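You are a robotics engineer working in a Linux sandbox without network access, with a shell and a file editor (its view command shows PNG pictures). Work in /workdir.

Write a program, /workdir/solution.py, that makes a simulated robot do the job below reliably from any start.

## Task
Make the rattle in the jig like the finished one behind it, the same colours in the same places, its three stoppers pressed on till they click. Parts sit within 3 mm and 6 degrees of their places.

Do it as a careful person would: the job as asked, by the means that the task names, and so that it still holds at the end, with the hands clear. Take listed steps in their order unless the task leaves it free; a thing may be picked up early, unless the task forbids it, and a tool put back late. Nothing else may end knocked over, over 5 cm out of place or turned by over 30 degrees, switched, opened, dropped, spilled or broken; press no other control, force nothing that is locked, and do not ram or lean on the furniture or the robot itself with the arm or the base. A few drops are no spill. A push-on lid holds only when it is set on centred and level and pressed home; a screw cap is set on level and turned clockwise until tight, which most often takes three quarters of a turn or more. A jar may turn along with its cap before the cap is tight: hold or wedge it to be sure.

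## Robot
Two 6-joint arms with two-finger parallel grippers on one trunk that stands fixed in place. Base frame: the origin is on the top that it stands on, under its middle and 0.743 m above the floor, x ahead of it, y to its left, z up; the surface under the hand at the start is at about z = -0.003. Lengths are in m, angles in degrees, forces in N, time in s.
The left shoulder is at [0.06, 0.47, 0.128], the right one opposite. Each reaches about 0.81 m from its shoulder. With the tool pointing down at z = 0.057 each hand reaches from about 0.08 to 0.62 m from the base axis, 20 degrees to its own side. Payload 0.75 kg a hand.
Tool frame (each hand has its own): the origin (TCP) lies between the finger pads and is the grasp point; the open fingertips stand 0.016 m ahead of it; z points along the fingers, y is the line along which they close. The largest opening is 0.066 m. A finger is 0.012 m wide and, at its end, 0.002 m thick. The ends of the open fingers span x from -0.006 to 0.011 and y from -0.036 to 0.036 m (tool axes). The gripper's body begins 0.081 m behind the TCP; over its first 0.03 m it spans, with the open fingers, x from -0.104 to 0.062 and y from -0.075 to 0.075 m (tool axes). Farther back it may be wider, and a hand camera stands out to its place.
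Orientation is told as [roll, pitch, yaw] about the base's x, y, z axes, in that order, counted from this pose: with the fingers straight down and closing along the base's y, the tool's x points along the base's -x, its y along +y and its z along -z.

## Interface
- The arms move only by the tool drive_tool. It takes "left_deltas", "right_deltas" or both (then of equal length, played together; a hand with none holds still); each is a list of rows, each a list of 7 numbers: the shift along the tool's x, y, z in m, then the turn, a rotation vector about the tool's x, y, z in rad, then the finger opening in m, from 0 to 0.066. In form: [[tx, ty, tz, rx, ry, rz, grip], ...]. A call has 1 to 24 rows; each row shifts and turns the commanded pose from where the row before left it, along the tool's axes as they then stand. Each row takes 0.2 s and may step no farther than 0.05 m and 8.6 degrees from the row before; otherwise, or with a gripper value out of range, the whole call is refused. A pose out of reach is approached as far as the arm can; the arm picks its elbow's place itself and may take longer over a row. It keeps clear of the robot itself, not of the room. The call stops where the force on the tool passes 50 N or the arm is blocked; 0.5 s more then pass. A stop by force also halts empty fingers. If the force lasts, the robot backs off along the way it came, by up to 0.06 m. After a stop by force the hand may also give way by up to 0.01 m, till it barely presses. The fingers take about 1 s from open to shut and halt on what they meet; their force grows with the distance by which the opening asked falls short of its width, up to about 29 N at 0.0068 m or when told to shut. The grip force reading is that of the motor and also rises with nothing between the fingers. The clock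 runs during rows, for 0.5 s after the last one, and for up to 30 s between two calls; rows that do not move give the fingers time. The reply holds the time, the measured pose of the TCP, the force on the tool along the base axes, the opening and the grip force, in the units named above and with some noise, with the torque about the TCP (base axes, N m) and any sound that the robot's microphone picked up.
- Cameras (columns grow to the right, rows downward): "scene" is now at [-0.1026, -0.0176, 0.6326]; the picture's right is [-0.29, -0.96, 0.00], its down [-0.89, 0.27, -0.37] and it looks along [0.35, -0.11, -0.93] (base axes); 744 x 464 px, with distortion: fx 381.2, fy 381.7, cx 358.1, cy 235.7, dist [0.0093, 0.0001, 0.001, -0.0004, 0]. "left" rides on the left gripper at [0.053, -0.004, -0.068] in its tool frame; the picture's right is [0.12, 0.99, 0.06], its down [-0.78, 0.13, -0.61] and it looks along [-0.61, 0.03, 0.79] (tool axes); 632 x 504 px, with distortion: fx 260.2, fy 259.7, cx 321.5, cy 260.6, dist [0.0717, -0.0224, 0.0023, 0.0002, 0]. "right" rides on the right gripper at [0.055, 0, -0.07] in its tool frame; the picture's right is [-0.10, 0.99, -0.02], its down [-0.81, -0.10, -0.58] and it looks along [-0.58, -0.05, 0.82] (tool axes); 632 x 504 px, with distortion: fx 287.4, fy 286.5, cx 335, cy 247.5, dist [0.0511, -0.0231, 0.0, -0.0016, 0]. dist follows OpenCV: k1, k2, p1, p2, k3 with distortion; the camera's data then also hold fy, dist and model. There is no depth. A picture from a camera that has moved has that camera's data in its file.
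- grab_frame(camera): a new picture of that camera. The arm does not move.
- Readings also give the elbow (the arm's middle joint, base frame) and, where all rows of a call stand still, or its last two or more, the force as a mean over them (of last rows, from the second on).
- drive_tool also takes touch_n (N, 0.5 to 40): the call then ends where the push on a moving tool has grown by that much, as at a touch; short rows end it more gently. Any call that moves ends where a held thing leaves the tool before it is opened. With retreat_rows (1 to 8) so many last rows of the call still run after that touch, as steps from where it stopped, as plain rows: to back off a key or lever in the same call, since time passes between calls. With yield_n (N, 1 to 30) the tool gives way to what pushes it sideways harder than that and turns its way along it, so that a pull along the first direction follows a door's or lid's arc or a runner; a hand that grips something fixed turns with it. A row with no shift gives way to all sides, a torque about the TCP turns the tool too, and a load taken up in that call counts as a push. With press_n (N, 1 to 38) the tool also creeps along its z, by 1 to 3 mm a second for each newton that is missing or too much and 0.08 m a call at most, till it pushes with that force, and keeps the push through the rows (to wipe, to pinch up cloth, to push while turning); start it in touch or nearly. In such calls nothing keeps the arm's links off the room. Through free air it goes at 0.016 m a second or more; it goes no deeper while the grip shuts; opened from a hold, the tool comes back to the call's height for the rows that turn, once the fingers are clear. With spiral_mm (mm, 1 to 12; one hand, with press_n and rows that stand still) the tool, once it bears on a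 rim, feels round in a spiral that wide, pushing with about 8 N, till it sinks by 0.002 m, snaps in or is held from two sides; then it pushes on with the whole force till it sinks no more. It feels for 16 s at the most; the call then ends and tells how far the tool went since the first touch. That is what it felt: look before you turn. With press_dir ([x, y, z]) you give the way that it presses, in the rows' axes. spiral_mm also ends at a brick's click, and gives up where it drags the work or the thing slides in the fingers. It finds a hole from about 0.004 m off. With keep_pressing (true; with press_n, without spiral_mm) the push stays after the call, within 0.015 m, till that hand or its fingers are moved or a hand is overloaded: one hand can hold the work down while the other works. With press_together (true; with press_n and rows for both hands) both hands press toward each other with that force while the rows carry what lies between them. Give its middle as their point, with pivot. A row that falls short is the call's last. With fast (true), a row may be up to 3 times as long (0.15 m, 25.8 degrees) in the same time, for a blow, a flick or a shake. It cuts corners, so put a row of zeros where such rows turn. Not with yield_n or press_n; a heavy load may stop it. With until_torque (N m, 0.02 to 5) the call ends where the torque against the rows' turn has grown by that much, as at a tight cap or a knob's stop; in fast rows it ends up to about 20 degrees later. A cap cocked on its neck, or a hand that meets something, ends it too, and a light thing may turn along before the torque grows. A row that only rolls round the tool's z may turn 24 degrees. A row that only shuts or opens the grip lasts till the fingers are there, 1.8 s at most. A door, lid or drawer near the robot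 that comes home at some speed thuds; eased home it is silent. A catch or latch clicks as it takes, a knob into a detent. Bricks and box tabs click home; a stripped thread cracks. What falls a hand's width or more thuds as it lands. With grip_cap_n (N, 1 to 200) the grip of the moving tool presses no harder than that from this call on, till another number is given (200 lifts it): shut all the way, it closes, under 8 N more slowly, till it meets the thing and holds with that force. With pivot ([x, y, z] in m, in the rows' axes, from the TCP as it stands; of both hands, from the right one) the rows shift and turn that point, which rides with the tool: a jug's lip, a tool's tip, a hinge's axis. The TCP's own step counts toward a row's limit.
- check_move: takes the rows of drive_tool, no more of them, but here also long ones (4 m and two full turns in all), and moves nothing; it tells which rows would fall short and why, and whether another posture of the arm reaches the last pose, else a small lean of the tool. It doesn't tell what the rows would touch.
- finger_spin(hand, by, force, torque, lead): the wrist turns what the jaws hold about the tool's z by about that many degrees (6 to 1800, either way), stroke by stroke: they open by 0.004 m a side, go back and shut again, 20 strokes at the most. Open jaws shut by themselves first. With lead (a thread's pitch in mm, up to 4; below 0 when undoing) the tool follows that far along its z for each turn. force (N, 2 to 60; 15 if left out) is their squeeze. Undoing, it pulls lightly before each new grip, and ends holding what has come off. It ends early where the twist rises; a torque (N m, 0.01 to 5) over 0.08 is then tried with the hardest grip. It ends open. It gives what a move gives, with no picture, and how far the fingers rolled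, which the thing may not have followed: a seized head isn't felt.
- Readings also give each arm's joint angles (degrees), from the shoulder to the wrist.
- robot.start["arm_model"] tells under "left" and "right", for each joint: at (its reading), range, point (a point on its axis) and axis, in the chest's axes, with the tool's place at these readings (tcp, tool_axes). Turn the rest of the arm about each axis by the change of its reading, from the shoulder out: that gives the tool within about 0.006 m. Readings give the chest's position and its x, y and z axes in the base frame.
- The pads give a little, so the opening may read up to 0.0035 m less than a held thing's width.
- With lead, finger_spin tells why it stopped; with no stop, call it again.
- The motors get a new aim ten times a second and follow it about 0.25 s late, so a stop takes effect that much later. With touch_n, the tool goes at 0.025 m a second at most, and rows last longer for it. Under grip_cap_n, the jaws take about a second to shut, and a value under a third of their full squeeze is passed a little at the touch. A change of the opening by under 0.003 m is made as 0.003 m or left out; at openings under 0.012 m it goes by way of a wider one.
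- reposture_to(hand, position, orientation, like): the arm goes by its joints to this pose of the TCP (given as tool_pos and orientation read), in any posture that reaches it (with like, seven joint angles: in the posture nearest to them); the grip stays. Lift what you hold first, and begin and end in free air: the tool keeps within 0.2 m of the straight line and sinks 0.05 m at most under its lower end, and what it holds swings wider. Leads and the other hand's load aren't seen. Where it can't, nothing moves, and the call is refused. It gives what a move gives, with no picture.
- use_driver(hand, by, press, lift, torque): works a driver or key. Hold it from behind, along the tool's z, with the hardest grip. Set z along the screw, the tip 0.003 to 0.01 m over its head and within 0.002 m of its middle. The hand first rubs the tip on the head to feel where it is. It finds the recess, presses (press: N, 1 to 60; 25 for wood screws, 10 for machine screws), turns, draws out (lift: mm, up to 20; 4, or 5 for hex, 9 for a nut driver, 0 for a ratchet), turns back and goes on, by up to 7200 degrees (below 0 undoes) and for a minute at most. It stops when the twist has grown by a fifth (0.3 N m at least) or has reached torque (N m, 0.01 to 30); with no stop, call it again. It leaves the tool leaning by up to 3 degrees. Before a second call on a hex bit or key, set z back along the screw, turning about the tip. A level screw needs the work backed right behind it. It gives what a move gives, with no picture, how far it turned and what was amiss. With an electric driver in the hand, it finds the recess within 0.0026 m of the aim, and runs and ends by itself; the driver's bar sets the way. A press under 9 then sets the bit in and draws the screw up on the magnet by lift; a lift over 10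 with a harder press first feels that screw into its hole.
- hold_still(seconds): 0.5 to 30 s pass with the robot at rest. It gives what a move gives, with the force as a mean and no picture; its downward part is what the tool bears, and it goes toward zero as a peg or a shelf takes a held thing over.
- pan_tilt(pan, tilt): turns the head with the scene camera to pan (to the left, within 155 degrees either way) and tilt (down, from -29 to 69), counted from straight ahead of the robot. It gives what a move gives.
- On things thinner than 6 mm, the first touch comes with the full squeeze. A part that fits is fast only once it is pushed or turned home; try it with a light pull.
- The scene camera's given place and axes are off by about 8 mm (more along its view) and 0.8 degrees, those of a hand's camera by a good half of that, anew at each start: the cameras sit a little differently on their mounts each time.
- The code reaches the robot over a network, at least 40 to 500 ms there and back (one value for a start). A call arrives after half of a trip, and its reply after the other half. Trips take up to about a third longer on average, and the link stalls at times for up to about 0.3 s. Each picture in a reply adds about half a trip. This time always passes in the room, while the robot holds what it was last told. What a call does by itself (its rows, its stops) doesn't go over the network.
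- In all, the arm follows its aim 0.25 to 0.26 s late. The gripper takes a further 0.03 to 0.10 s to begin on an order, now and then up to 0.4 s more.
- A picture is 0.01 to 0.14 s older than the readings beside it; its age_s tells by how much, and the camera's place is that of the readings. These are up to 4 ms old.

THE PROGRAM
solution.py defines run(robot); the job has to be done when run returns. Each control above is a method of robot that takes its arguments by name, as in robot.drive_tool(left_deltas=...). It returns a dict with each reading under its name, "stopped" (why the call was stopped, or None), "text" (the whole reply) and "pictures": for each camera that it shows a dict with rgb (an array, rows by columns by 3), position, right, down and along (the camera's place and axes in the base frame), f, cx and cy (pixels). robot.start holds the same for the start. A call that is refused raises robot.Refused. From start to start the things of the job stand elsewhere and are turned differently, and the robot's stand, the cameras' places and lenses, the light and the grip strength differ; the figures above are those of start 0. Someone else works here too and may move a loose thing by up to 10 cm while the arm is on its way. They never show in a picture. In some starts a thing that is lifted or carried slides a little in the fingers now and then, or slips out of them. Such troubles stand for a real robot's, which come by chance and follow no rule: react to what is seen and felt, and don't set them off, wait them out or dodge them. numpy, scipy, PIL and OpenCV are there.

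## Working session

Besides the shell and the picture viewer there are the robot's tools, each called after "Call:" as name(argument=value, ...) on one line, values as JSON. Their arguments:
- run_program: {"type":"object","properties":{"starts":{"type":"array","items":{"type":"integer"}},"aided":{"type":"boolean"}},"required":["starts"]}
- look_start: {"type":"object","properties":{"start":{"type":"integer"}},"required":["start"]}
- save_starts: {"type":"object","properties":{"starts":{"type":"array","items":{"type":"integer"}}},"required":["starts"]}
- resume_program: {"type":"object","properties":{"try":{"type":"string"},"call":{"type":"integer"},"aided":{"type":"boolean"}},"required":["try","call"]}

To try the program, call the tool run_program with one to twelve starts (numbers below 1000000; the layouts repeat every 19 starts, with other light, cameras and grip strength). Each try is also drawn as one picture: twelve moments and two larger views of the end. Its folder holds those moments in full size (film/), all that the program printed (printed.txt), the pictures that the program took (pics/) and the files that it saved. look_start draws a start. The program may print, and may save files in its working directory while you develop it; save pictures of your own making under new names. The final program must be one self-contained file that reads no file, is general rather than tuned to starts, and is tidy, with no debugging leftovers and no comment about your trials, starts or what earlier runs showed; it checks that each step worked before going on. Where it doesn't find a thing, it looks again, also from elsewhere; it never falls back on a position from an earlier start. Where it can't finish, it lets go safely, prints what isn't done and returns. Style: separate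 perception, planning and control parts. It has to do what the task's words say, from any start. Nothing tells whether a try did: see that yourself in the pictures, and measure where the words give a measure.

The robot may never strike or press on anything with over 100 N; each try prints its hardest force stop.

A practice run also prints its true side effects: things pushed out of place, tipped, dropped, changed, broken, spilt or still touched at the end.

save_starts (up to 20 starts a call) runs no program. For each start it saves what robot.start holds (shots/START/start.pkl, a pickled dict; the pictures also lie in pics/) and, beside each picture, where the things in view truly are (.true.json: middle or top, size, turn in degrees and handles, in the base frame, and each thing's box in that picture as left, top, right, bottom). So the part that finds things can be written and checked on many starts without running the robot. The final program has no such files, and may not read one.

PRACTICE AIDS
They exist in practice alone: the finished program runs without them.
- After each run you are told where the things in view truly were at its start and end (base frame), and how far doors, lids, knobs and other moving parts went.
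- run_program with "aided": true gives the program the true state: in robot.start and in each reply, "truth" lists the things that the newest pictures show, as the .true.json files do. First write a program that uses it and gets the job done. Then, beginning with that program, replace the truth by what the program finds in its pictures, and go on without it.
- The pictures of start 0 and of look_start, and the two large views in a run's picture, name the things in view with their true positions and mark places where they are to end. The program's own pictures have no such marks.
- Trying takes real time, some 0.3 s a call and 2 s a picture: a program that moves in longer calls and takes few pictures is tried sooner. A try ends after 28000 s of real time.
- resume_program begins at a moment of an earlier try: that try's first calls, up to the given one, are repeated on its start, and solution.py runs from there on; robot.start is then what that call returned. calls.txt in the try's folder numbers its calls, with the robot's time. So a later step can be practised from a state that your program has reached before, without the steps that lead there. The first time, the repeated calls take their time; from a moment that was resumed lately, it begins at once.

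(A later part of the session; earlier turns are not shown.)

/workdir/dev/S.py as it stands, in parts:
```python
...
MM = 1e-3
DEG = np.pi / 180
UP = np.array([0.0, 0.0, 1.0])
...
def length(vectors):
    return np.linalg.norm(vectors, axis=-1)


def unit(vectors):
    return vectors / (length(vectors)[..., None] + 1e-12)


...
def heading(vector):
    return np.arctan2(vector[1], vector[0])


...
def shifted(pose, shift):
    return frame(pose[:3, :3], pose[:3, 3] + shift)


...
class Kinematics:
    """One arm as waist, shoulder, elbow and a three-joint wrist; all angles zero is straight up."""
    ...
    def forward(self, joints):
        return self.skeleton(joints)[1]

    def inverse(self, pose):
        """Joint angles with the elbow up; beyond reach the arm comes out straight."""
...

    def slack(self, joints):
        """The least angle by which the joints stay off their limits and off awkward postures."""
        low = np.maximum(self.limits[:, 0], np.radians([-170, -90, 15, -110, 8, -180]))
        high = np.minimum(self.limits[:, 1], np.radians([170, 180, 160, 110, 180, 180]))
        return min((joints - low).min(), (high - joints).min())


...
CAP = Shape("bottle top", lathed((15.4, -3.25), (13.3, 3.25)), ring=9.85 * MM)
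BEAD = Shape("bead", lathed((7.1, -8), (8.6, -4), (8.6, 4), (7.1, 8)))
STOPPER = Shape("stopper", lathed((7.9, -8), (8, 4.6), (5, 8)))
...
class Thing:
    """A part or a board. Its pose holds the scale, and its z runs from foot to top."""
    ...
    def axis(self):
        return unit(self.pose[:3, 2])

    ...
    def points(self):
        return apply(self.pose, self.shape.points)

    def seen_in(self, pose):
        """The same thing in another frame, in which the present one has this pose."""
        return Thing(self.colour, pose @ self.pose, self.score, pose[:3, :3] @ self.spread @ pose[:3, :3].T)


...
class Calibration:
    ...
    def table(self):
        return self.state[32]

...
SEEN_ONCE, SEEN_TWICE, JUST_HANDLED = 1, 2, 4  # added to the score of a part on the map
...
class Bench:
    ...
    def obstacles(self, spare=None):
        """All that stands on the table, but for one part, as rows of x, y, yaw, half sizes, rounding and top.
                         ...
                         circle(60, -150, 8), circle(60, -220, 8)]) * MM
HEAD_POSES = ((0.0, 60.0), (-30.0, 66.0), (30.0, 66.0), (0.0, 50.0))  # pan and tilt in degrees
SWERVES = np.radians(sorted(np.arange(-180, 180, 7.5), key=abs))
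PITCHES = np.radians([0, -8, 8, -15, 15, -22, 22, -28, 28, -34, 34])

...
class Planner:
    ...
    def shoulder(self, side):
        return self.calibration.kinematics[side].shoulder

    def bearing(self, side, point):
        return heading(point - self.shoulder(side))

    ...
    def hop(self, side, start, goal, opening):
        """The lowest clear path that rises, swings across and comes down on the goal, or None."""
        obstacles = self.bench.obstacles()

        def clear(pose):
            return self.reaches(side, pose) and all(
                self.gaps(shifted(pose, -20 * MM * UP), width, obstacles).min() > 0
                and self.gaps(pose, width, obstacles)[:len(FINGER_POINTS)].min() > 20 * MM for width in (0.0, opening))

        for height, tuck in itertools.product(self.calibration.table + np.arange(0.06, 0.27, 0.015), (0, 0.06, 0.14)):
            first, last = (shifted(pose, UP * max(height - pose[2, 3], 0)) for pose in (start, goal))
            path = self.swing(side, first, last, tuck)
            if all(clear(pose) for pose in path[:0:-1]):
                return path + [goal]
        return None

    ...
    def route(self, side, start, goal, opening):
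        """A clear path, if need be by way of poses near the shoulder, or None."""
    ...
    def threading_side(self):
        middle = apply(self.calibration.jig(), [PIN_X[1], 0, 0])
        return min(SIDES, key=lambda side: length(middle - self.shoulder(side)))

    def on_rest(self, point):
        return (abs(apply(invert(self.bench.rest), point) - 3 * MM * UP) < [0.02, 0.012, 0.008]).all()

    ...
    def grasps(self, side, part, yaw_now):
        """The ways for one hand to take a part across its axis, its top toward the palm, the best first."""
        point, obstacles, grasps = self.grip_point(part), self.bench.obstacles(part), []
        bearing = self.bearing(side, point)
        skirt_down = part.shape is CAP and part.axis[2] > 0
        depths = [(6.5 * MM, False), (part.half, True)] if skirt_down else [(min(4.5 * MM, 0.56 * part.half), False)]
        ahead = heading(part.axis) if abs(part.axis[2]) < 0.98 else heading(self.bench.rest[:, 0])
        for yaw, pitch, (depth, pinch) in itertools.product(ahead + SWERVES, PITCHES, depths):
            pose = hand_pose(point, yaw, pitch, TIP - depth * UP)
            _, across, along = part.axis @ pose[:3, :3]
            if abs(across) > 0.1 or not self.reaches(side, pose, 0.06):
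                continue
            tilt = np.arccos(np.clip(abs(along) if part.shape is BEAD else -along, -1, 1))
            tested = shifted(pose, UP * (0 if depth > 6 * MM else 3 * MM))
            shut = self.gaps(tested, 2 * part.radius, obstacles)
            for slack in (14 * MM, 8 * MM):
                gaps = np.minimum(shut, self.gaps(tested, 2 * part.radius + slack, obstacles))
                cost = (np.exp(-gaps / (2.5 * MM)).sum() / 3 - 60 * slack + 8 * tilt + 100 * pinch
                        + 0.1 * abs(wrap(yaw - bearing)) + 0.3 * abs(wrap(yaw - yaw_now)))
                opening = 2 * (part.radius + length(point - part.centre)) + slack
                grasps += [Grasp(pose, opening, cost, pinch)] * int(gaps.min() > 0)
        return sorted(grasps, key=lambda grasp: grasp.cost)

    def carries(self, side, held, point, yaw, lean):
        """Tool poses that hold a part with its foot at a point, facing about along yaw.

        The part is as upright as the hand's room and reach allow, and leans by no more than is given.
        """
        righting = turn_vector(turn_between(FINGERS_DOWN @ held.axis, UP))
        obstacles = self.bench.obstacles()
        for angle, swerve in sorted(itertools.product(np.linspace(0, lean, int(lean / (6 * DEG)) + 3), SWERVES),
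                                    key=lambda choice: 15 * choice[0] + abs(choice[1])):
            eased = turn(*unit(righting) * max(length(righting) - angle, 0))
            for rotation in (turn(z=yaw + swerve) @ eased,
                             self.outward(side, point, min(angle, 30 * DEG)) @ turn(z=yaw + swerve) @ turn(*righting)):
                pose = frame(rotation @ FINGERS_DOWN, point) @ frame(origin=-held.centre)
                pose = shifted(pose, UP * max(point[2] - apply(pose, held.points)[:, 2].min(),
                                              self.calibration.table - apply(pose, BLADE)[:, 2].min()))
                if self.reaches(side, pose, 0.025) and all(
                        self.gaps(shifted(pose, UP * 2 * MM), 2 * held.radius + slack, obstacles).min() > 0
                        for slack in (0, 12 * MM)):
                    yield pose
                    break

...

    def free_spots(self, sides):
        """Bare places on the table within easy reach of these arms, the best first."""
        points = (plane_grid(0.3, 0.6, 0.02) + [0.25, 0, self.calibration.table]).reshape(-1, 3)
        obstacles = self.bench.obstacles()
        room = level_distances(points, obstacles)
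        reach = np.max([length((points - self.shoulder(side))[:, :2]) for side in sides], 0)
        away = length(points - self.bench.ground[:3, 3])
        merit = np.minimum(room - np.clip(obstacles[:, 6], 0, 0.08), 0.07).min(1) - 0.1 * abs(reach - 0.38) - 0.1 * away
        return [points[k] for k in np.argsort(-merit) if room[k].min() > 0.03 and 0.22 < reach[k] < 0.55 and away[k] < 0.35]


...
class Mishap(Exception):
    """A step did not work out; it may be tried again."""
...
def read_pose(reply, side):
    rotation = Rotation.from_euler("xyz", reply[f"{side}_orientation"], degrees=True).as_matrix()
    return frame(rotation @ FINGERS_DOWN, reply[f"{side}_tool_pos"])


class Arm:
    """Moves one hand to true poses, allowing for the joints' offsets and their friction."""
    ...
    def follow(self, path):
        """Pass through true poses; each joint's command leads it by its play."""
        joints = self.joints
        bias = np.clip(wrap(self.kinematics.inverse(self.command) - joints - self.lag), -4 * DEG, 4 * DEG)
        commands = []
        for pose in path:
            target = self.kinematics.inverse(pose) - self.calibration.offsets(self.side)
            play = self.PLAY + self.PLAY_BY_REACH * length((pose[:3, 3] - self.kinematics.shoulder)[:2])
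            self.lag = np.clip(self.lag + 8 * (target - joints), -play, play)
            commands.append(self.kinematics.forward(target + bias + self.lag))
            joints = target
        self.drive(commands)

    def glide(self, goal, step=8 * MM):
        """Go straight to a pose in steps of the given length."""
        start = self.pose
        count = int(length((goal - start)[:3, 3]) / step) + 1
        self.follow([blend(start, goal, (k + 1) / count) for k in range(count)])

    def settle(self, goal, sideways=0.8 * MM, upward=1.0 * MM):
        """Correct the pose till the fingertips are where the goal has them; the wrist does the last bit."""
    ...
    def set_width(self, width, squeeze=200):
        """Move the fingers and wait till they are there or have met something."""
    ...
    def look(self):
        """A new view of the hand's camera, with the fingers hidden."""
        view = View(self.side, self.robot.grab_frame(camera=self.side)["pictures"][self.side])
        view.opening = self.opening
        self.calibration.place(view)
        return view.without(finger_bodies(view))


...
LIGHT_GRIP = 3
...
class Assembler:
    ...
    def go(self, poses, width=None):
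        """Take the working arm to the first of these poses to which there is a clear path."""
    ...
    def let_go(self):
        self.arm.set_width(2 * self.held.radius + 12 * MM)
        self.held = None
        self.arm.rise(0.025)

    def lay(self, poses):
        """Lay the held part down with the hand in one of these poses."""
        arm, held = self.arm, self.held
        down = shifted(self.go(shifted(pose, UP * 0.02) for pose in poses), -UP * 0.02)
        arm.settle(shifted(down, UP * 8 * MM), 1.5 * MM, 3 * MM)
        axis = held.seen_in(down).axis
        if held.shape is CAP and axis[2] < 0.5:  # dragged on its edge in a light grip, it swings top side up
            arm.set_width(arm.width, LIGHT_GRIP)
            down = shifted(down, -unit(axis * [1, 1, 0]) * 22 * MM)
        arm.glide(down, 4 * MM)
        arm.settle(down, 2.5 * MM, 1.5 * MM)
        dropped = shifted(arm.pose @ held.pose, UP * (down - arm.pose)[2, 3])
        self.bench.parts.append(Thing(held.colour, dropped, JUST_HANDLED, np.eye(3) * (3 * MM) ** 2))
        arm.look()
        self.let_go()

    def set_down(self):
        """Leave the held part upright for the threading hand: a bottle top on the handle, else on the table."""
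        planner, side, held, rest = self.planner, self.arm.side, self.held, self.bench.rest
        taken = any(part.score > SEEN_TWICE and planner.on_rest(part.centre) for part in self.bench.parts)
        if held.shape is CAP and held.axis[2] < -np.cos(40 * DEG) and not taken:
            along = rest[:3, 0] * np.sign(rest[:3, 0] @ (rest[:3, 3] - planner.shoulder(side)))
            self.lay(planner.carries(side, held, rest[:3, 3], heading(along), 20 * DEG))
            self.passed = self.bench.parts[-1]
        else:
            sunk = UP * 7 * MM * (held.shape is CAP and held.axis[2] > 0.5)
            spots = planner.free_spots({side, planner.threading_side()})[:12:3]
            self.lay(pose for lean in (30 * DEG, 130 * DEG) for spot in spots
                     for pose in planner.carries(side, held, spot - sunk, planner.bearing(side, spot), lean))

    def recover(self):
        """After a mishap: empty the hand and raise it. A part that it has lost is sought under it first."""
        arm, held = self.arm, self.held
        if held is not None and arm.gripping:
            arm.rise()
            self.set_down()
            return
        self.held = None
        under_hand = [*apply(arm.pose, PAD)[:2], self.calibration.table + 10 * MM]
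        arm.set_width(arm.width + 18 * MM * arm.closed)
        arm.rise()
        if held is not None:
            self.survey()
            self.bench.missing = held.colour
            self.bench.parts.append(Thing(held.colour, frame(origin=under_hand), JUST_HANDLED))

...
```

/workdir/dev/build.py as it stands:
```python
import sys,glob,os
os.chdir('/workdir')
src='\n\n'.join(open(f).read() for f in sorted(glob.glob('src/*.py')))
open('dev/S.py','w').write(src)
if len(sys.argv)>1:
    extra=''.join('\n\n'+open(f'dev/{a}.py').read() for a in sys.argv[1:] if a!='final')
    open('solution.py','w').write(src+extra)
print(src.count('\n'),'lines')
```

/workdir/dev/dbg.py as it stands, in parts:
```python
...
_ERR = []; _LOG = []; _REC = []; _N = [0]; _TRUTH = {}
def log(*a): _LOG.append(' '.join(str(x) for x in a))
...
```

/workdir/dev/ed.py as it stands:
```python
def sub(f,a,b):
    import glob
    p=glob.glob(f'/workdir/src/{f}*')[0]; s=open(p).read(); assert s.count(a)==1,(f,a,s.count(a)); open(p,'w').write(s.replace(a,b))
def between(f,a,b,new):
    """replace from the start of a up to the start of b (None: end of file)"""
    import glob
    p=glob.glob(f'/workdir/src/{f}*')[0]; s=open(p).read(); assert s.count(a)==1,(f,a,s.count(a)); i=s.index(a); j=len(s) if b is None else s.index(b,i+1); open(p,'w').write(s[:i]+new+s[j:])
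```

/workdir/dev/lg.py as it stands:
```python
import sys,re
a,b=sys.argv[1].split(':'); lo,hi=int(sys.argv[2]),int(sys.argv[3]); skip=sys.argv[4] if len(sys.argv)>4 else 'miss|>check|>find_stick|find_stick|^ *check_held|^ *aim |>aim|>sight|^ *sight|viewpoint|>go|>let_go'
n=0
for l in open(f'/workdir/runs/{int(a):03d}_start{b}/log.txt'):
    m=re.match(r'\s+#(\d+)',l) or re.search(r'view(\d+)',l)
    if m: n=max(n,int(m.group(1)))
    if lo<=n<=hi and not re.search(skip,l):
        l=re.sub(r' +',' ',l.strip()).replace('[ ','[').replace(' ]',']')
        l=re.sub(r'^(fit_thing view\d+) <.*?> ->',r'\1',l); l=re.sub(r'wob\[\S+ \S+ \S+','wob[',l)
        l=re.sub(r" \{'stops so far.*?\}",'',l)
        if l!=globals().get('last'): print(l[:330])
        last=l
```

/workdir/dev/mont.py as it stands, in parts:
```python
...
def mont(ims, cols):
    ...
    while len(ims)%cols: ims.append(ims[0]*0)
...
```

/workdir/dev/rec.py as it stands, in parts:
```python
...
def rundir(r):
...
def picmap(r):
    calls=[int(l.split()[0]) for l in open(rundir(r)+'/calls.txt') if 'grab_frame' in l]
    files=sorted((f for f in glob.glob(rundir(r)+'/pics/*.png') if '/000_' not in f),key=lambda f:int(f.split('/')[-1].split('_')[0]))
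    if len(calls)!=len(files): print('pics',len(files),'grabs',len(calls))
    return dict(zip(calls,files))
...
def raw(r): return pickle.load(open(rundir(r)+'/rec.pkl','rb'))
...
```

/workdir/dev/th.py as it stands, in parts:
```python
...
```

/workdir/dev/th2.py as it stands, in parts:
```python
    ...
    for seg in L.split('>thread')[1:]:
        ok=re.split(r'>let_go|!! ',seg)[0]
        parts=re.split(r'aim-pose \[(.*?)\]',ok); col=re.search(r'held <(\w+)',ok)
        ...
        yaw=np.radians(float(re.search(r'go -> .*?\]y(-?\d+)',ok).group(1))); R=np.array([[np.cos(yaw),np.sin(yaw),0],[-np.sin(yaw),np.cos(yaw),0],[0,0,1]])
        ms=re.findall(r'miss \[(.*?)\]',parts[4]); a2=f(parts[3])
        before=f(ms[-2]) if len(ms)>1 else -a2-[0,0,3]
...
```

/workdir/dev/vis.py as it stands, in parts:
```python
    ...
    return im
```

Call:
resume_program(try="025_start105", call=399)

```text
start 105: the program ran to its end; ended at 1083 s after 179 calls; force stops 0; side effects: rattle is still touched; picture: runs/026_start105/film.png
truly, at the start (base frame, m): red bottle top middle [0.212, -0.282, 0.023], turned 112.0 degrees; white bead middle [0.318, 0.336, 0.018], turned -141.0 degrees; yellow bottle top middle [0.187, -0.227, 0.023], turned -75.0 degrees; green bottle top middle [0.292, -0.311, 0.023], turned -51.0 degrees; black bead middle [0.241, 0.243, 0.007], turned -146.0 degrees; red bottle top middle [0.269, -0.256, 0.023], turned 108.0 degrees; yellow bottle top middle [0.246, -0.201, 0.023], turned 122.0 degrees; blue bead middle [0.285, 0.159, 0.007], turned -105.0 degrees; green bottle top middle [0.235, -0.336, 0.023], turned 104.0 degrees; stopper middle [0.315, 0.298, 0.018], turned -57.0 degrees; stopper middle [0.345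, 0.316, 0.018], turned 77.0 degrees; rattle stick middle [0.342, 0.027, 0.034], turned 91.0 degrees; finished rattle middle [0.112, 0.024, 0.108], turned 91.0 degrees; bottle top board middle [0.241, -0.269, 0.011], turned 114.0 degrees; bead board middle [0.366, 0.345, 0.008], turned 82.0 degrees
truly, at the end (base frame, m): red bottle top middle [0.341, 0.008, 0.023], turned -119.0 degrees; white bead middle [0.342, 0.008, 0.034], turned 47.0 degrees; yellow bottle top middle [0.341, 0.132, 0.023], turned 52.0 degrees; green bottle top middle [0.291, -0.311, 0.023], turned -51.0 degrees; black bead middle [0.342, 0.07, 0.034], turned 50.0 degrees; red bottle top middle [0.268, -0.257, 0.023], turned 108.0 degrees; yellow bottle top middle [0.449, 0.19, 0.079], turned 79.0 degrees; blue bead middle [0.339, 0.132, 0.034], turned 78.0 degrees; green bottle top middle [0.341, 0.07, 0.023], turned -107.0 degrees; stopper middle [0.315, 0.298, 0.018], turned -57.0 degrees; stopper middle [0.345, 0.316, 0.018], turned 77.0 degrees; stopper middle [0.359, 0.449, 0.007], turned -51.0 degrees; rattle stick middle [0.342, 0.027, 0.034], turned 91.0 degrees; bead board middle [0.366, 0.345, 0.008], turned 82.0 degrees; bottle top board middle [0.24, -0.27, 0.011], turned 114.0 degrees; finished rattle middle [0.112, 0.024, 0.108], turned 91.0 degrees
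Not done: part failed. The three pins hold [2, 2, 2] of their 4 parts each.
Not done: the hands could not be drawn back. The three pins hold [2, 2, 2] of their 4 parts each.
calls 578 cpu 21 filled [2, 2, 2] 491go 514sight 558lay 571lay 573go 575go 576recover 577recover 578recover
```

```bash
cd /workdir && python3 dev/lg.py 26:105 399 600 | grep -E "^(>mount|>lay|>recover|held|inspect ->|!!)" | cut -c1-210; python3 dev/lg.py 26:105 414 430 | grep '^#' | cut -c1-150;  python3 dev/lg.py 26:105 555 578 | grep '^#' | cut -c1-120
```

```text
inspect -> [<yellow [454. 174. 2.8] ax[-0.4 -0.2 -57.3] q2.99>] 1.2s
held <yellow [3.1 0.3 16.5] ax[28.1 -0.7 49.9] q1.00>
>lay
>mount yellow 0
inspect -> [<yellow [469.3 195. 2.5] ax[0. -0. -57.3] q2.99>] 0.8s
held <yellow [3.7 0.4 14.9] ax[28.9 -1.2 49.5] q0.91>
>lay
>mount yellow 0
inspect -> [<yellow [483.4 183.1 2.9] ax[-0.1 -0.1 -57.3] q2.98>] 0.6s
held <yellow [3.2 0.5 14.9] ax[36.4 -1.1 44.3] q0.94>
>lay
!! go Mishap('stopped in row 6 (left hand): the held thing left the tool; the commanded pose is now the measured one')
>recover
>mount yellow 0
inspect -> [<yellow [441.3 256.5 7.4] ax[-0.8 -0.8 -57.3] q2.88>] 0.6s
inspect -> [] 0.7s
inspect -> [<yellow [441.1 258. 4.7] ax[0.3 -0.4 -57.3] q2.98>] 0.7s
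inspect -> [<yellow [441.2 257. 3.9] ax[-0.1 -0.2 -57.3] q2.99>] 1.3s
!! sight Mishap('the part is no longer where it was')
>recover
>mount yellow 0
inspect -> [] 1.6s
inspect -> [] 1.1s
inspect -> [<yellow [500.3 181.1 4.] ax[-1.1 2. -57.3] q2.96>] 1.8s
inspect -> [<yellow [499.5 182.4 3.3] ax[0. 0.4 -57.3] q2.99>] 0.8s
held <yellow [3.5 0.3 16.1] ax[33.3 0. 46.7] q1.00>
>lay
!! lay NoWay('left hand out of reach, approached as far as the arm can')
>recover
>lay
!! lay NoWay('left hand out of reach, approached as far as the arm can')
>recover
>lay
!! go NoWay('left hand out of reach, approached as far as the arm can')
>recover
>lay
!! go NoWay('left hand out of reach, approached as far as the arm can')
>recover
!! recover NoWay('left hand out of reach, approached as far as the arm can')
>recover
!! recover NoWay('left hand out of reach, approached as far as the arm can')
>recover
!! recover NoWay('left hand out of reach, approached as far as the arm can')
#415 t800 l n3 [455.6 190.2 16.3] [-1.8, -27.1, -35.2] F [-3.6, 6.8, 10.5] w22.5>28.6/11.1 {'grip_cap_n': 12}
#416 t802 l n3 [455.6 190.2 16.3] [-1.9, -27.1, -35.2] F [-4.4, 7.2, 10.1] w22.5>28.6/10.6 {'grip_cap_n': 12}
#417 t804 l n4 [452.2 188. 40.4] [-2.2, -26.3, -35.5] F [0.4, 1.0, -8.0] w22.5>28.6/10.7
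#419 t810 l n20 [485.6 193.8 43.2] [-5.2, 40.6, 14.2] F [4.9, -2.4, 4.4] w22.5>28.6/10.7
#420 t811 l n1 [484.6 191.7 33.8] [-6.2, 41.3, 13.3] F [5.9, -2.4, 4.5] w22.5>28.6/10.5
#421 t813 l n3 [483.9 190.9 31.3] [-6.5, 41.6, 13.2] F [0.1, 0.2, 2.1] w22.5>28.8/4.8 {'grip_cap_n': 3}
#422 t815 l n6 [500.5 198.7 30.9] [-7.5, 40.3, 11.7] F [-2.6, -0.9, 2.3] w22.5>28.8/3.5
#423 t816 l n1 [493.6 203.5 23.3] [-6.2, 42.6, 11.9] F [-4.5, -0.4, 8.4] w22.5>29.0/3.6
#424 t818 l n1 [492.9 204.6 23.] [-6.0, 42.9, 12.1] F [21.0, -10.5, 14.3] w22.5>29.0/5.0
#425 t819 l n1 [492.8 204.7 23.3] [-5.3, 43.1, 13.0] F [-4.5, -0.9, 11.8] w22.5>29.0/4.6
#426 t820 l n1 [491.8 205.7 23.5] [-4.4, 43.0, 13.6] F [3.0, -2.3, 15.6] w22.5>29.0/4.5
#427 t821 l n1 [491.7 205.8 23.5] [-4.2, 42.9, 13.6] F [12.2, -7.3, 17.7] w22.5>29.0/4.6
#428 t822 l n1 [491.7 205.8 23.5] [-4.2, 42.9, 13.5] F [17.0, -9.7, 17.1] w22.5>28.8/3.7
#429 t824 l n1 [492.1 205.6 23.6] [-4.3, 42.9, 13.5] F [-15.8, 1.3, 14.7] w22.5>28.8/4.1
#430 t825 l n1 [491.9 205.8 23.3] [-4.8, 43.0, 13.1] F [15.2, -8.1, 18.3] w22.5>28.8/3.7
#555 t1044 l n3 [467.7 178.6 20.9] [-7.2, 35.4, -91.4] F [-17.8, 18.3, 1.3] w22.5>28.8/4.2 {'grip_cap_n': 3}
#556 t1046 l n6 [472.3 164.2 16.8] [-6.1, 35.3, -91.3] F [1.9, 1.4, 6.1] w22.5>28.8/4.3
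#557 t1048 l n1 [464.6 163.3 12.] [-7.7, 36.2, -92.7] F [17.3, -14.2, 11.3] w22.5>28.8/5.0
#558 t1049 l n1 [464.4 163.4 12.] [-7.8, 36.3, -92.7] F [17.8, -15.2, 10.4] w22.5>29.0/4.3 {'left hand out of reach, app
#559 t1050 l n4 [457.2 162.9 24.9] [-10.9, 37.1, -95.2] F [-9.3, 11.0, 1.6] w22.5>28.8/3.9
#560 t1057 l n24 [465.7 182.3 29.9] [-9.6, 36.7, -93.5] F [-16.1, 15.2, 0.9] w22.5>28.8/4.1
#561 t1058 l n1 [470.1 175.8 23.3] [-6.4, 35.0, -91.1] F [13.9, -14.0, -3.3] w22.5>28.8/3.5
#562 t1059 l n1 [469. 177. 23.1] [-6.7, 35.3, -91.3] F [16.1, -15.7, -4.3] w22.5>28.8/3.9
#563 t1061 l n3 [468.9 177. 23.1] [-6.8, 35.3, -91.3] F [11.9, -11.0, -4.4] w22.5>28.8/4.0 {'grip_cap_n': 3}
#564 t1063 l n6 [467.8 159.7 15.6] [-6.6, 34.9, -91.3] F [-10.8, 10.9, 2.4] w22.5>28.8/3.8
#565 t1064 l n1 [466.4 160.2 14.4] [-7.2, 35.2, -92.2] F [-11.3, 12.2, 1.7] w22.5>28.8/3.7
#566 t1066 l n1 [466. 161.6 13.5] [-7.9, 35.4, -92.3] F [-10.8, 9.7, 2.7] w22.5>28.8/4.0
#567 t1067 l n1 [465.5 161.4 12.1] [-7.4, 35.7, -92.2] F [11.9, -12.3, 6.5] w22.5>28.8/4.4
#568 t1068 l n1 [464.8 162.1 12.5] [-8.2, 35.6, -93.0] F [-10.1, 10.8, 4.7] w22.5>28.8/4.4
#569 t1069 l n1 [464.4 162.3 12.3] [-7.8, 35.9, -92.5] F [14.9, -15.1, 9.7] w22.5>28.8/4.1
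#570 t1070 l n1 [463.6 163. 12.2] [-7.8, 36.0, -92.3] F [14.7, -18.0, 11.5] w22.5>28.8/4.2
#571 t1072 l n1 [462.6 163.8 12.4] [-8.3, 36.2, -92.4] F [-5.7, 3.7, 10.8] w22.5>28.8/3.8 {'left hand out of reach, appr
#572 t1073 l n4 [459. 167.8 21.] [-11.6, 37.2, -94.7] F [-11.6, 11.0, 1.3] w22.5>28.8/4.1
#573 t1075 l n24 [454.8 171.9 38.7] [-13.3, 38.2, -95.9] F [11.6, -12.2, -4.5] w22.5>28.8/4.0 {'left hand out of reach, 
#574 t1077 l n4 [452.6 176.3 77.6] [-12.2, 37.5, -95.9] F [18.9, -20.1, -0.6] w22.5>28.8/4.2
#575 t1078 l n24 [452.5 176.5 77.3] [-12.3, 37.6, -95.9] F [19.3, -20.7, -1.2] w22.5>28.8/3.6 {'left hand out of reach, 
#576 t1080 l n4 [451.4 178.2 78.] [-12.7, 37.9, -96.1] F [20.9, -20.9, -0.4] w22.5>28.8/3.6 {'left hand out of reach, ap
#577 t1081 l n4 [451. 179.2 77.6] [-13.3, 38.2, -97.0] F [19.2, -19.0, -1.6] w22.5>28.8/3.7 {'left hand out of reach, ap
#578 t1083 l n4 [449.9 181.4 78.4] [-13.9, 38.9, -97.5] F [20.2, -20.0, -0.9] w22.5>28.8/3.9 {'left hand out of reach, a
```

```bash
cd /workdir && grep -A1 -E "#(556|557|558|559|576|577) " runs/026_start105/log.txt | sed -E 's/ +/ /g' | cut -c1-420; grep -E "^ *(557|558|559|576) " runs/026_start105/calls.txt | cut -c1-300; cd dev; python3 - <<'E'
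from rec import *
st=raw('25:105')['start']; k=Kinematics(st['arm_model']['left'],st['chest position'])
print(np.degrees(k.limits).round().T)
for p,o in (([464.6,163.3,12],[-7.7,36.2,-92.7]),([451.4,178.2,78],[-12.7,37.9,-96.1])):
    print(np.degrees(k.inverse(read_pose({'l_tool_pos':np.array(p)/1e3,'l_orientation':o},'l'))).round(1))
E
```

```text
 #556 t1046 l n6 [472.3 164.2 16.8] [-6.1, 35.3, -91.3] F [1.9, 1.4, 6.1] w22.5>28.8/4.3 
 miss [1.3 8.4 1.5] dq*10 [ 4.4 -39. 75.5 -1.1 -38.5 -16.1] lag [-1. 4. -1. -1. -1. -1.]
 #557 t1048 l n1 [464.6 163.3 12. ] [-7.7, 36.2, -92.7] F [17.3, -14.2, 11.3] w22.5>28.8/5.0 
 miss [-6.1 7.5 -3.5] dq*10 [ -1.5 -49.8 110.8 -5.8 -46.2 -21.4] lag [-1. 4. -1. 1. 1. 1.]
 #558 t1049 l n1 [464.4 163.4 12. ] [-7.8, 36.3, -92.7] F [17.8, -15.2, 10.4] w22.5>29.0/4.3 {'left hand out of reach, approached as far as the arm can': 'row 1 (row 1: joint 2 at its end (1 is at the shoulder); short by 0.009 m and 2.0 degrees)'}
!! lay NoWay('left hand out of reach, approached as far as the arm can')
--
 #559 t1050 l n4 [457.2 162.9 24.9] [-10.9, 37.1, -95.2] F [-9.3, 11.0, 1.6] w22.5>28.8/3.9 
 miss [ -7.8 -0.3 -17.4] dq*10 [ -3.6 -10.2 59.1 -18.3 -21. -15.7] lag [ 0. 3.9 -1. 1. 1. 1. ]
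--
 #576 t1080 l n4 [451.4 178.2 78. ] [-12.7, 37.9, -96.1] F [20.9, -20.9, -0.4] w22.5>28.8/3.6 {'left hand out of reach, approached as far as the arm can': 'row 2 (row 2: joint 5 at its end (1 is at the shoulder); short by 0.008 m and 0.0 degrees)'}
!! recover NoWay('left hand out of reach, approached as far as the arm can')
--
 #577 t1081 l n4 [451. 179.2 77.6] [-13.3, 38.2, -97.0] F [19.2, -19.0, -1.6] w22.5>28.8/3.7 {'left hand out of reach, approached as far as the arm can': 'row 2 (row 2: joint 5 at its end (1 is at the shoulder); short by 0.008 m and 0.0 degrees)'}
!! recover NoWay('left hand out of reach, approached as far as the arm can')
557 1047.5 s drive_tool
558 1048.7 s drive_tool
559 1050.5 s drive_tool
576 1079.8 s drive_tool
[[-175.  -93.   -9. -175. -105. -175.]
 [ 175.   81.  167.  175.  126.  175.]]
[-44.9  80.2  11.4  22.9 118.   50.7]
[-44.5  73.1  14.1  24.2 125.6  55.6]
```

```bash
cd /workdir && python3 dev/lg.py 26:105 455 472 | grep '^#' | cut -c1-110 | head -14; cd dev && python3 - <<'E'
from rec import *
m=picmap('26:105'); print([k for k in m if 410<k<475])
import cv2
ks=[418,431]+[k for k in m if 450<k<475][:4]
cv2.imwrite('v.png',mont([cv2.putText(cv2.imread(m[k])[100:400,170:470].copy(),str(k),(5,20),0,.7,(255,0,255),2) for k in ks if k in m],6))
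E
```

```text
#455 t859 l n1 [471.7 208. 16.5] [-2.3, -20.4, -28.0] F [5.9, -1.4, 12.1] w43.5>44.4/1.5
#456 t860 l n1 [471.7 208.1 16.5] [-2.3, -20.5, -28.1] F [7.0, -2.7, 12.1] w43.5>44.4/1.5
#458 t862 l n1 [471.8 208.2 16.5] [-2.1, -20.5, -27.8] F [5.3, 1.7, 7.5] w43.5>44.2/1.6
#459 t863 l n1 [471.8 208.1 16.5] [-2.2, -20.5, -27.7] F [3.9, 1.0, 13.0] w43.5>44.4/1.0
#460 t864 l n1 [471.8 208.1 16.5] [-2.1, -20.5, -27.7] F [0.6, 3.3, 11.3] w43.5>44.4/1.0
#461 t866 l n1 [471.8 208.1 16.5] [-2.2, -20.5, -27.7] F [2.9, 2.6, 14.8] w43.5>44.4/1.8
#462 t867 l n1 [471.7 208.1 16.4] [-2.1, -20.6, -27.6] F [4.3, 5.2, 18.3] w43.5>44.4/2.2
#464 t873 l n3 [472.3 209.2 16.2] [-2.1, -20.5, -27.4] F [-0.1, 7.0, 13.7] w22.5>29.3/10.9 {'grip_cap_n': 12}
#465 t875 l n3 [472.3 209.2 16.2] [-2.1, -20.5, -27.4] F [-0.6, 8.1, 13.4] w22.5>29.3/11.1 {'grip_cap_n': 12}
#466 t877 l n4 [464. 203.8 34.8] [-2.7, -19.1, -27.3] F [-0.6, 1.7, -7.6] w22.5>29.3/10.9
#468 t883 l n18 [483.4 192.6 44.2] [-6.7, 40.1, 12.8] F [5.6, -2.1, 3.8] w22.5>29.3/10.5
#469 t884 l n1 [483.6 190.8 34.3] [-7.2, 40.2, 12.8] F [5.2, -2.4, 3.5] w22.5>29.3/10.8
#470 t886 l n3 [483.3 190.9 32.9] [-7.2, 40.3, 12.8] F [7.0, -3.5, 4.3] w22.5>29.8/4.4 {'grip_cap_n': 3}
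#471 t888 l n6 [503.1 199.1 26.4] [-7.7, 39.7, 12.1] F [-4.9, 1.9, 2.3] w22.5>29.3/2.5
pics 48 grabs 166
[]Traceback (most recent call last):
  File "<stdin>", line 5, in <module>
  File "/workdir/dev/mont.py", line 3, in mont
    h=max(i.shape[0] for i in ims); w=max(i.shape[1] for i in ims)
ValueError: max() iterable argument is empty
```

View /workdir/dev/v.png

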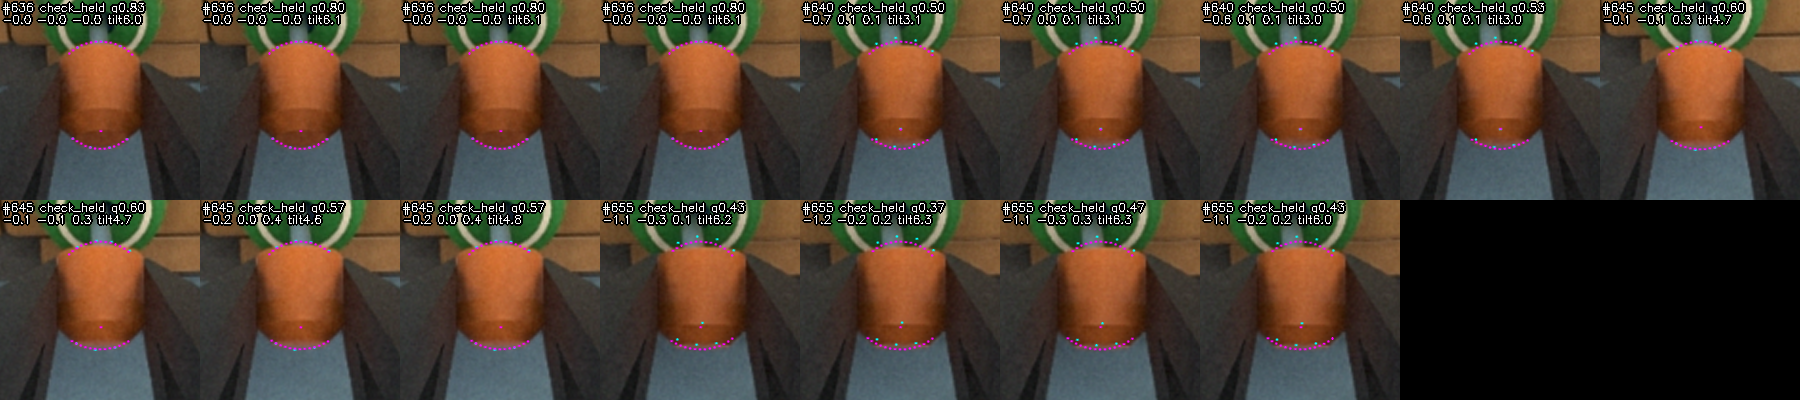

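```bash
cd /workdir/dev && sed -i "s/    if len(calls)!=len(files): print('pics',len(files),'grabs',len(calls))/    calls=calls[-len(files):]/" rec.py && python3 - <<'E'
from ed import *
sub('50','''            commands.append(self.kinematics.forward(target + bias + self.lag))''','''            commands.append(self.kinematics.forward(self.kinematics.confined(target + bias + self.lag)))''')
sub('10','''    def slack(self, joints):''','''    def confined(self, joints):
        """The nearest joint angles that the arm can take."""
        low, high = (self.limits + [1.5 * DEG, -1.5 * DEG]).T
        return np.clip(joints, np.r_[low[:2], 6 * DEG, low[3:]], high)

    def slack(self, joints):''')
sub('10','''        low = np.maximum(self.limits[:, 0], np.radians([-170, -90, 15, -110, 8, -180]))
        high = np.minimum(self.limits[:, 1], np.radians([170, 180, 160, 110, 180, 180]))''','''        low = np.maximum(self.limits[:, 0] + 2 * DEG, np.radians([-170, -90, 15, -110, 8, -180]))
        high = np.minimum(self.limits[:, 1] - 2 * DEG, np.radians([170, 180, 160, 110, 180, 180]))''')
sub('40','-28, 28, -34, 34])','-28, 28, -34, 34, -40, 40])')
sub('40','- 60 * slack + 8 * tilt + 100 * pinch','- 60 * slack + 8 * tilt + tilt ** 4 + 100 * pinch')
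sub('40','key=lambda choice: 15 * choice[0] + abs(choice[1])):','key=lambda choice: 15 * choice[0] + 3 * choice[0] ** 4 + abs(choice[1])):')
between('60','        arm.settle(shifted(down, UP * 8 * MM), 1.5 * MM, 3 * MM)\n        axis','        arm.glide(down, 4 * MM)','''        axis = held.seen_in(down).axis
        on_edge = held.shape is CAP and axis[2] < 0.5  # dragged back in a light grip, it swings top side up
        arm.settle(shifted(down, UP * 8 * MM + on_edge * 22 * MM * unit(axis * [1, 1, 0])), 1.5 * MM, 2 * MM)
        if on_edge:
            arm.set_width(arm.width, LIGHT_GRIP)
''')
between('60','            sunk = UP * 7','    def recover(self):','''            inverted = held.shape is CAP and held.axis[2] > 0.5
            spots = [spot - inverted * 7 * MM * UP for spot in planner.free_spots({side, planner.threading_side()})[:12:3]]
            self.lay(pose for lean in (30 * DEG, 130 * DEG) for spot in spots
                     for pose in planner.carries(side, held, spot, planner.bearing(side, spot) + inverted * 90 * DEG, lean))

''')
E
python3 - <<'E'
from rec import *
st=raw('25:105')['start']; m=st['arm_model']['left']; print(m['range'],m['at']); k=Kinematics(m,st['chest position'])
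print(np.degrees(k.inverse(read_pose(st,'left'))).round(1))
E
cd .. && python3 dev/res.py 25:105 393
```

```text
[[-175.0, 175.0], [-104.0, 70.0], [0.0, 0.0], [2.0, 178.0], [-175.0, 175.0], [-105.0, 126.0], [-175.0, 175.0]] [56.18, 45.78, 0.0, 20.14, 0.06, 115.02, 56.07]
[-56.2  57.1   8.7   0.  115.2 -56.1]
1769 lines
resume at call 399 ('yellow', 0)
```

Call:
resume_program(try="025_start105", call=399)

```text
start 105: the program ran to its end; ended at 1159 s after 227 calls; force stops 0; side effects: none; picture: runs/027_start105/film.png
truly, at the start (base frame, m): red bottle top middle [0.212, -0.282, 0.023], turned 112.0 degrees; white bead middle [0.318, 0.336, 0.018], turned -141.0 degrees; yellow bottle top middle [0.187, -0.227, 0.023], turned -75.0 degrees; green bottle top middle [0.292, -0.311, 0.023], turned -51.0 degrees; black bead middle [0.241, 0.243, 0.007], turned -146.0 degrees; red bottle top middle [0.269, -0.256, 0.023], turned 108.0 degrees; yellow bottle top middle [0.246, -0.201, 0.023], turned 122.0 degrees; blue bead middle [0.285, 0.159, 0.007], turned -105.0 degrees; green bottle top middle [0.235, -0.336, 0.023], turned 104.0 degrees; stopper middle [0.315, 0.298, 0.018], turned -57.0 degrees; stopper middle [0.345, 0.316, 0.018], turned 77.0 degrees; rattle stick middle [0.342, 0.027, 0.034], turned 91.0 degrees; finished rattle middle [0.112, 0.024, 0.108], turned 91.0 degrees; bottle top board middle [0.241, -0.269, 0.011], turned 114.0 degrees; bead board middle [0.366, 0.345, 0.008], turned 82.0 degrees
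truly, at the end (base frame, m): red bottle top middle [0.341, 0.008, 0.023], turned -119.0 degrees; white bead middle [0.342, 0.008, 0.034], turned 47.0 degrees; yellow bottle top middle [0.341, 0.132, 0.023], turned 52.0 degrees; green bottle top middle [0.291, -0.311, 0.023], turned -51.0 degrees; black bead middle [0.342, 0.07, 0.034], turned 50.0 degrees; red bottle top middle [0.268, -0.257, 0.023], turned 108.0 degrees; yellow bottle top middle [0.469, 0.184, 0.002], turned -33.0 degrees; blue bead middle [0.339, 0.132, 0.034], turned 78.0 degrees; green bottle top middle [0.341, 0.07, 0.023], turned -107.0 degrees; stopper middle [0.315, 0.298, 0.018], turned -57.0 degrees; stopper middle [0.345, 0.316, 0.018], turned 77.0 degrees; stopper middle [0.359, 0.449, 0.007], turned -51.0 degrees; bead board middle [0.366, 0.345, 0.008], turned 82.0 degrees; bottle top board middle [0.24, -0.27, 0.011], turned 114.0 degrees
Not done: part failed. The three pins hold [2, 2, 2] of their 4 parts each.
calls 626 cpu 20 filled [2, 2, 2] 535pick 546sight
```

```bash
cd /workdir && cat > dev/ly.py <<'E'
# pictures at the end of each lay
from rec import *
import sys,re
r=sys.argv[1]; m=picmap(r); L=open(rundir(r)+'/log.txt').read(); ims=[]
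for pre,seg in zip(L.split('>lay'),L.split('>lay')[1:]):
    seg=re.split('>let_go|!!',seg)[0]; ns=[int(x) for x in re.findall(r'#(\d+)',seg)]
    print(ns[0],re.sub(' +',' ',re.findall(r'held <.*',pre)[-1]+' '+' '.join(re.findall(r'go -> \S*(.*?) \S+s\n',seg))+' z '+' '.join(x.split()[2] for x in re.findall(r'miss \[(.*?)\]',seg))+' Fz '+' '.join(re.findall(r'F \[.*?, .*?, (.*?)\]',seg)[-2:])))
    for k in (ns[0]-1,ns[-1]+1):
        if k in m: ims.append(cv2.putText(cv2.imread(m[k])[130:370,200:440].copy(),str(k),(5,20),0,.7,(255,0,255),2))
cv2.imwrite('v.png',mont(ims[:12],6))
E
cd dev; python3 ly.py 27:105
```

```text
418 held <yellow [ 2.3 0.4 14.6] ax[36. -0.9 44.6] q0.94> 189. 38.3]y55t[-20.2 -30.2] z -1.7 0. -1.7 2.1 -2. -1.6 0.9 Fz -7.1 -5.7
449 held <yellow [ 3.9 0.5 15. ] ax[29.6 -0.7 49.1] q0.88> 189.6 37.4]y55t[-18.7 -27.9] z -1.3 -0.8 2.1 0.7 Fz 3.4 4.4
480 held <yellow [ 3.9 0.3 16. ] ax[27.6 -0.1 50.2] q1.00> 190.4 37.8]y55t[-20.4 -29. ] z 0.8 -1.6 -2. 0.7 2.9 -0.8 Fz 4.8 5.2
515 held <yellow [ 3.9 0.4 15.1] ax[35. -1. 45.4] q0.90> 190.4 37.4]y55t[-20.7 -31. ] z -2.7 -2.8 -1.1 1.6 0.9 Fz 2.6 4.3
588 held <yellow [ 3.3 0.3 15.3] ax[23.6 -0.5 52.2] q1.00> 189.6 37.6]y55t[-19.4 -28.5] z 3.3 0.2 -2.9 0.9 2.9 1.6 0.7 Fz 3.1 3.6
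616 held <yellow [ 5.8 0.3 14.5] ax[17.7 -0.6 54.5] q1.00> 190.9 35.7]y55t[-19.3 -29.3] z 2.3 0.1 -2.8 2.2 2. 0.8 Fz 4.1 5.3
```

View /workdir/dev/v.png

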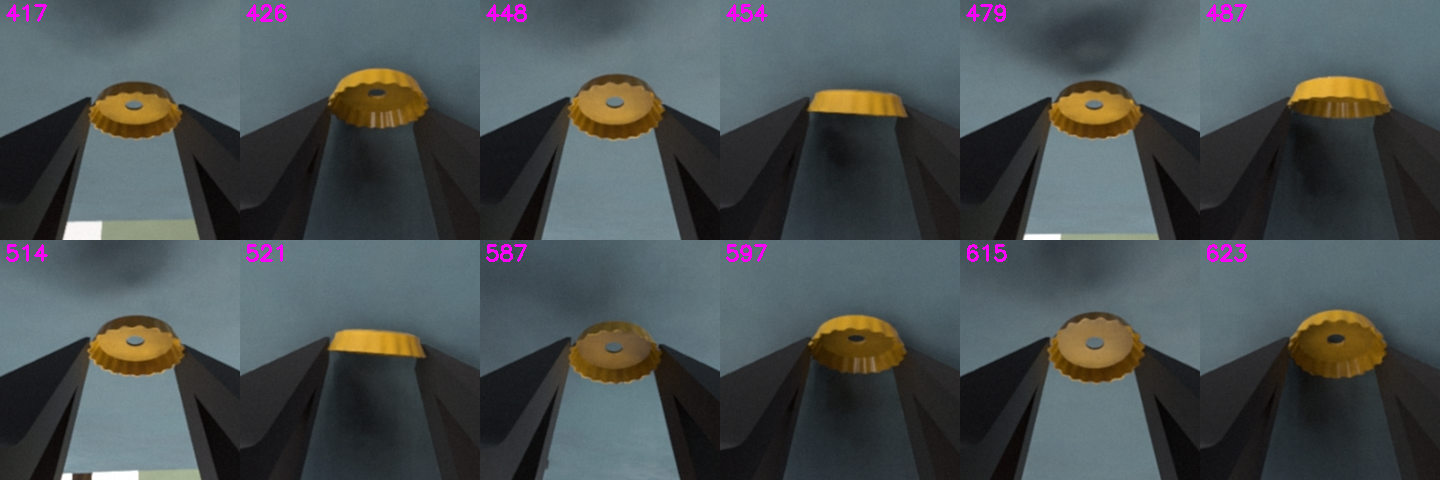

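```bash
cd /workdir/dev && python3 - <<'E'
from ed import *
between('60','    def lay(self, poses):','    def recover(self):','''    def lay(self, poses, drag=0.0):
        """Lay the held part down with the hand in one of these poses.

        With a drag, the hand comes down on a slant, from so far ahead to so far behind. A bottle top
        that is lightly held on its edge then catches on the table and swings top side up.
        """
        arm, held = self.arm, self.held
        low = shifted(self.go(shifted(pose, UP * 0.02) for pose in poses), -UP * 0.02)
        ahead = drag * unit(held.seen_in(low).axis * [1, 1, 0])
        arm.settle(shifted(low, ahead + UP * (8 * MM + drag / 3)), 1.5 * MM + drag / 8, 3 * MM)
        if drag:
            arm.set_width(arm.width, LIGHT_GRIP)
        arm.glide(shifted(low, -ahead), 4 * MM)
        arm.settle(shifted(low, -ahead), 2.5 * MM + drag / 4, 1.5 * MM)
        dropped = shifted(arm.pose @ held.pose, UP * (low - arm.pose)[2, 3])
        self.bench.parts.append(Thing(held.colour, dropped, JUST_HANDLED, np.eye(3) * (3 * MM) ** 2))
        arm.look()
        self.let_go()

    def set_down(self):
        """Leave the held part upright for the threading hand: a bottle top on the handle, else on the table."""
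        planner, side, held, rest = self.planner, self.arm.side, self.held, self.bench.rest
        taken = any(part.score > SEEN_TWICE and planner.on_rest(part.centre) for part in self.bench.parts)
        if held.shape is CAP and held.axis[2] < -np.cos(40 * DEG) and not taken:
            along = rest[:3, 0] * np.sign(rest[:3, 0] @ (rest[:3, 3] - planner.shoulder(side)))
            self.lay(planner.carries(side, held, rest[:3, 3], heading(along), 20 * DEG))
            self.passed = self.bench.parts[-1]
        elif held.shape is CAP and held.axis[2] > 0.3:
            self.lay(planner.on_edge(side, held), DRAG)
        else:
            self.lay(planner.on_table(side, held))

''')
sub('40','''    def carries(self, side, held, point, yaw, lean):''','''    def carries(self, side, held, point, yaw, lean, room=0.0):''')
sub('40','''        The part is as upright as the hand's room and reach allow, and leans by no more than is given.
        """''','''        The part is as upright as the hand's reach and the things around allow, and leans by no more
        than is given. The hand keeps so much room on all sides.
        """''')
sub('40','''        obstacles = self.bench.obstacles()
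        for angle, swerve in sorted(itertools.product(np.linspace(0, lean, int(lean / (6 * DEG)) + 3), SWERVES),''','''        obstacles = self.bench.obstacles() + [0, 0, 0, 0, 0, room, 0]
        for angle, swerve in sorted(itertools.product(np.linspace(0, lean, int(lean / (3.5 * DEG)) + 2), SWERVES),''')
sub('40','''        return [points[k] for k in np.argsort(-merit) if room[k].min() > 0.03 and 0.22 < reach[k] < 0.55 and away[k] < 0.35]''','''        spots = [points[k] for k in np.argsort(-merit) if room[k].min() > 0.03 and 0.22 < reach[k] < 0.55 and away[k] < 0.35]
        return spots[:18:3]

    def on_table(self, side, held):
        """Tool poses that stand a part on a free spot."""
        for lean, spot in itertools.product((30 * DEG, 130 * DEG), self.free_spots(side)):
            yield from self.carries(side, held, spot, self.bearing(side, spot), lean)

    def on_edge(self, side, held):
        """Tool poses in which the edge of an upturned bottle top would reach well under a free spot."""
        for spot in self.free_spots(side):
            yield from self.carries(side, held, spot - 11 * MM * UP, self.bearing(side, spot) + 90 * DEG, 125 * DEG, DRAG)''')
sub('40','''    def free_spots(self, sides):
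        """Bare places on the table within easy reach of these arms, the best first."""''','''    def free_spots(self, side):
        """A few bare places on the table within easy reach of this arm and of the threading one, the best first."""''')
sub('40','''        reach = np.max([length((points - self.shoulder(side))[:, :2]) for side in sides], 0)''','''        reach = np.max([length((points - self.shoulder(name))[:, :2]) for name in (side, self.threading_side())], 0)''')
sub('40','''HEAD_POSES = (''','''DRAG = 0.025  # half the stroke that turns a bottle top over
HEAD_POSES = (''')
E
cd .. && python3 dev/res.py 25:105 393
```

```text
1784 lines
resume at call 399 ('yellow', 0)
```

Call:
resume_program(try="025_start105", call=399)

```text
start 105: the program ran to its end; ended at 879 s after 60 calls; force stops 0; side effects: none; picture: runs/028_start105/film.png
truly, at the start (base frame, m): red bottle top middle [0.212, -0.282, 0.023], turned 112.0 degrees; white bead middle [0.318, 0.336, 0.018], turned -141.0 degrees; yellow bottle top middle [0.187, -0.227, 0.023], turned -75.0 degrees; green bottle top middle [0.292, -0.311, 0.023], turned -51.0 degrees; black bead middle [0.241, 0.243, 0.007], turned -146.0 degrees; red bottle top middle [0.269, -0.256, 0.023], turned 108.0 degrees; yellow bottle top middle [0.246, -0.201, 0.023], turned 122.0 degrees; blue bead middle [0.285, 0.159, 0.007], turned -105.0 degrees; green bottle top middle [0.235, -0.336, 0.023], turned 104.0 degrees; stopper middle [0.315, 0.298, 0.018], turned -57.0 degrees; stopper middle [0.345, 0.316, 0.018], turned 77.0 degrees; rattle stick middle [0.342, 0.027, 0.034], turned 91.0 degrees; finished rattle middle [0.112, 0.024, 0.108], turned 91.0 degrees; bottle top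 board middle [0.241, -0.269, 0.011], turned 114.0 degrees; bead board middle [0.366, 0.345, 0.008], turned 82.0 degrees
truly, at the end (base frame, m): red bottle top middle [0.341, 0.008, 0.023], turned -119.0 degrees; white bead middle [0.342, 0.008, 0.034], turned 47.0 degrees; yellow bottle top middle [0.341, 0.132, 0.023], turned 52.0 degrees; green bottle top middle [0.291, -0.311, 0.023], turned -51.0 degrees; black bead middle [0.342, 0.07, 0.034], turned 50.0 degrees; red bottle top middle [0.268, -0.257, 0.023], turned 108.0 degrees; yellow bottle top middle [0.342, 0.006, 0.04], turned 1.0 degrees; blue bead middle [0.34, 0.132, 0.034], turned 78.0 degrees; green bottle top middle [0.341, 0.069, 0.023], turned -107.0 degrees; stopper middle [0.315, 0.298, 0.018], turned -57.0 degrees; stopper middle [0.345, 0.316, 0.018], turned 77.0 degrees; stopper middle [0.359, 0.449, 0.007], turned -51.0 degrees; bead board middle [0.366, 0.345, 0.008], turned 82.0 degrees; bottle top board middle [0.24, -0.27, 0.011], turned 114.0 degrees
calls 459 cpu 5 filled [3, 2, 2]
```

```bash
cd /workdir && cat > dev/faults.py <<'E'
# development only: let go of some parts in mid carry
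_go = Assembler.go; _FAULT = {}
def _faulty_go(self, poses, width=None):
    if not _FAULT:
        rng = np.random.default_rng(int(self.robot.start["pictures"]["scene"]["rgb"].sum()) % 99991)
        _FAULT.update({CAP: rng.integers(12), BEAD: rng.integers(3), STOPPER: rng.integers(3), 'rng': rng})
    if self.held is not None:
        _FAULT[self.held.shape] -= 1
        if _FAULT[self.held.shape] == -1:
            arm = self.arm; path = self.planner.route(arm.side, arm.pose, next(iter(poses)), arm.opening)
            arm.follow(path[:1 + _FAULT['rng'].integers(len(path))])
            arm.set_width(arm.opening + 6 * MM); arm.set_width(arm.opening - 13 * MM); _ERR.append('F' + self.held.colour)
            raise Mishap('fault')
    return _go(self, poses, width)
Assembler.go = _faulty_go
E
python3 dev/build.py dbg faults
```

```text
1784 lines
```

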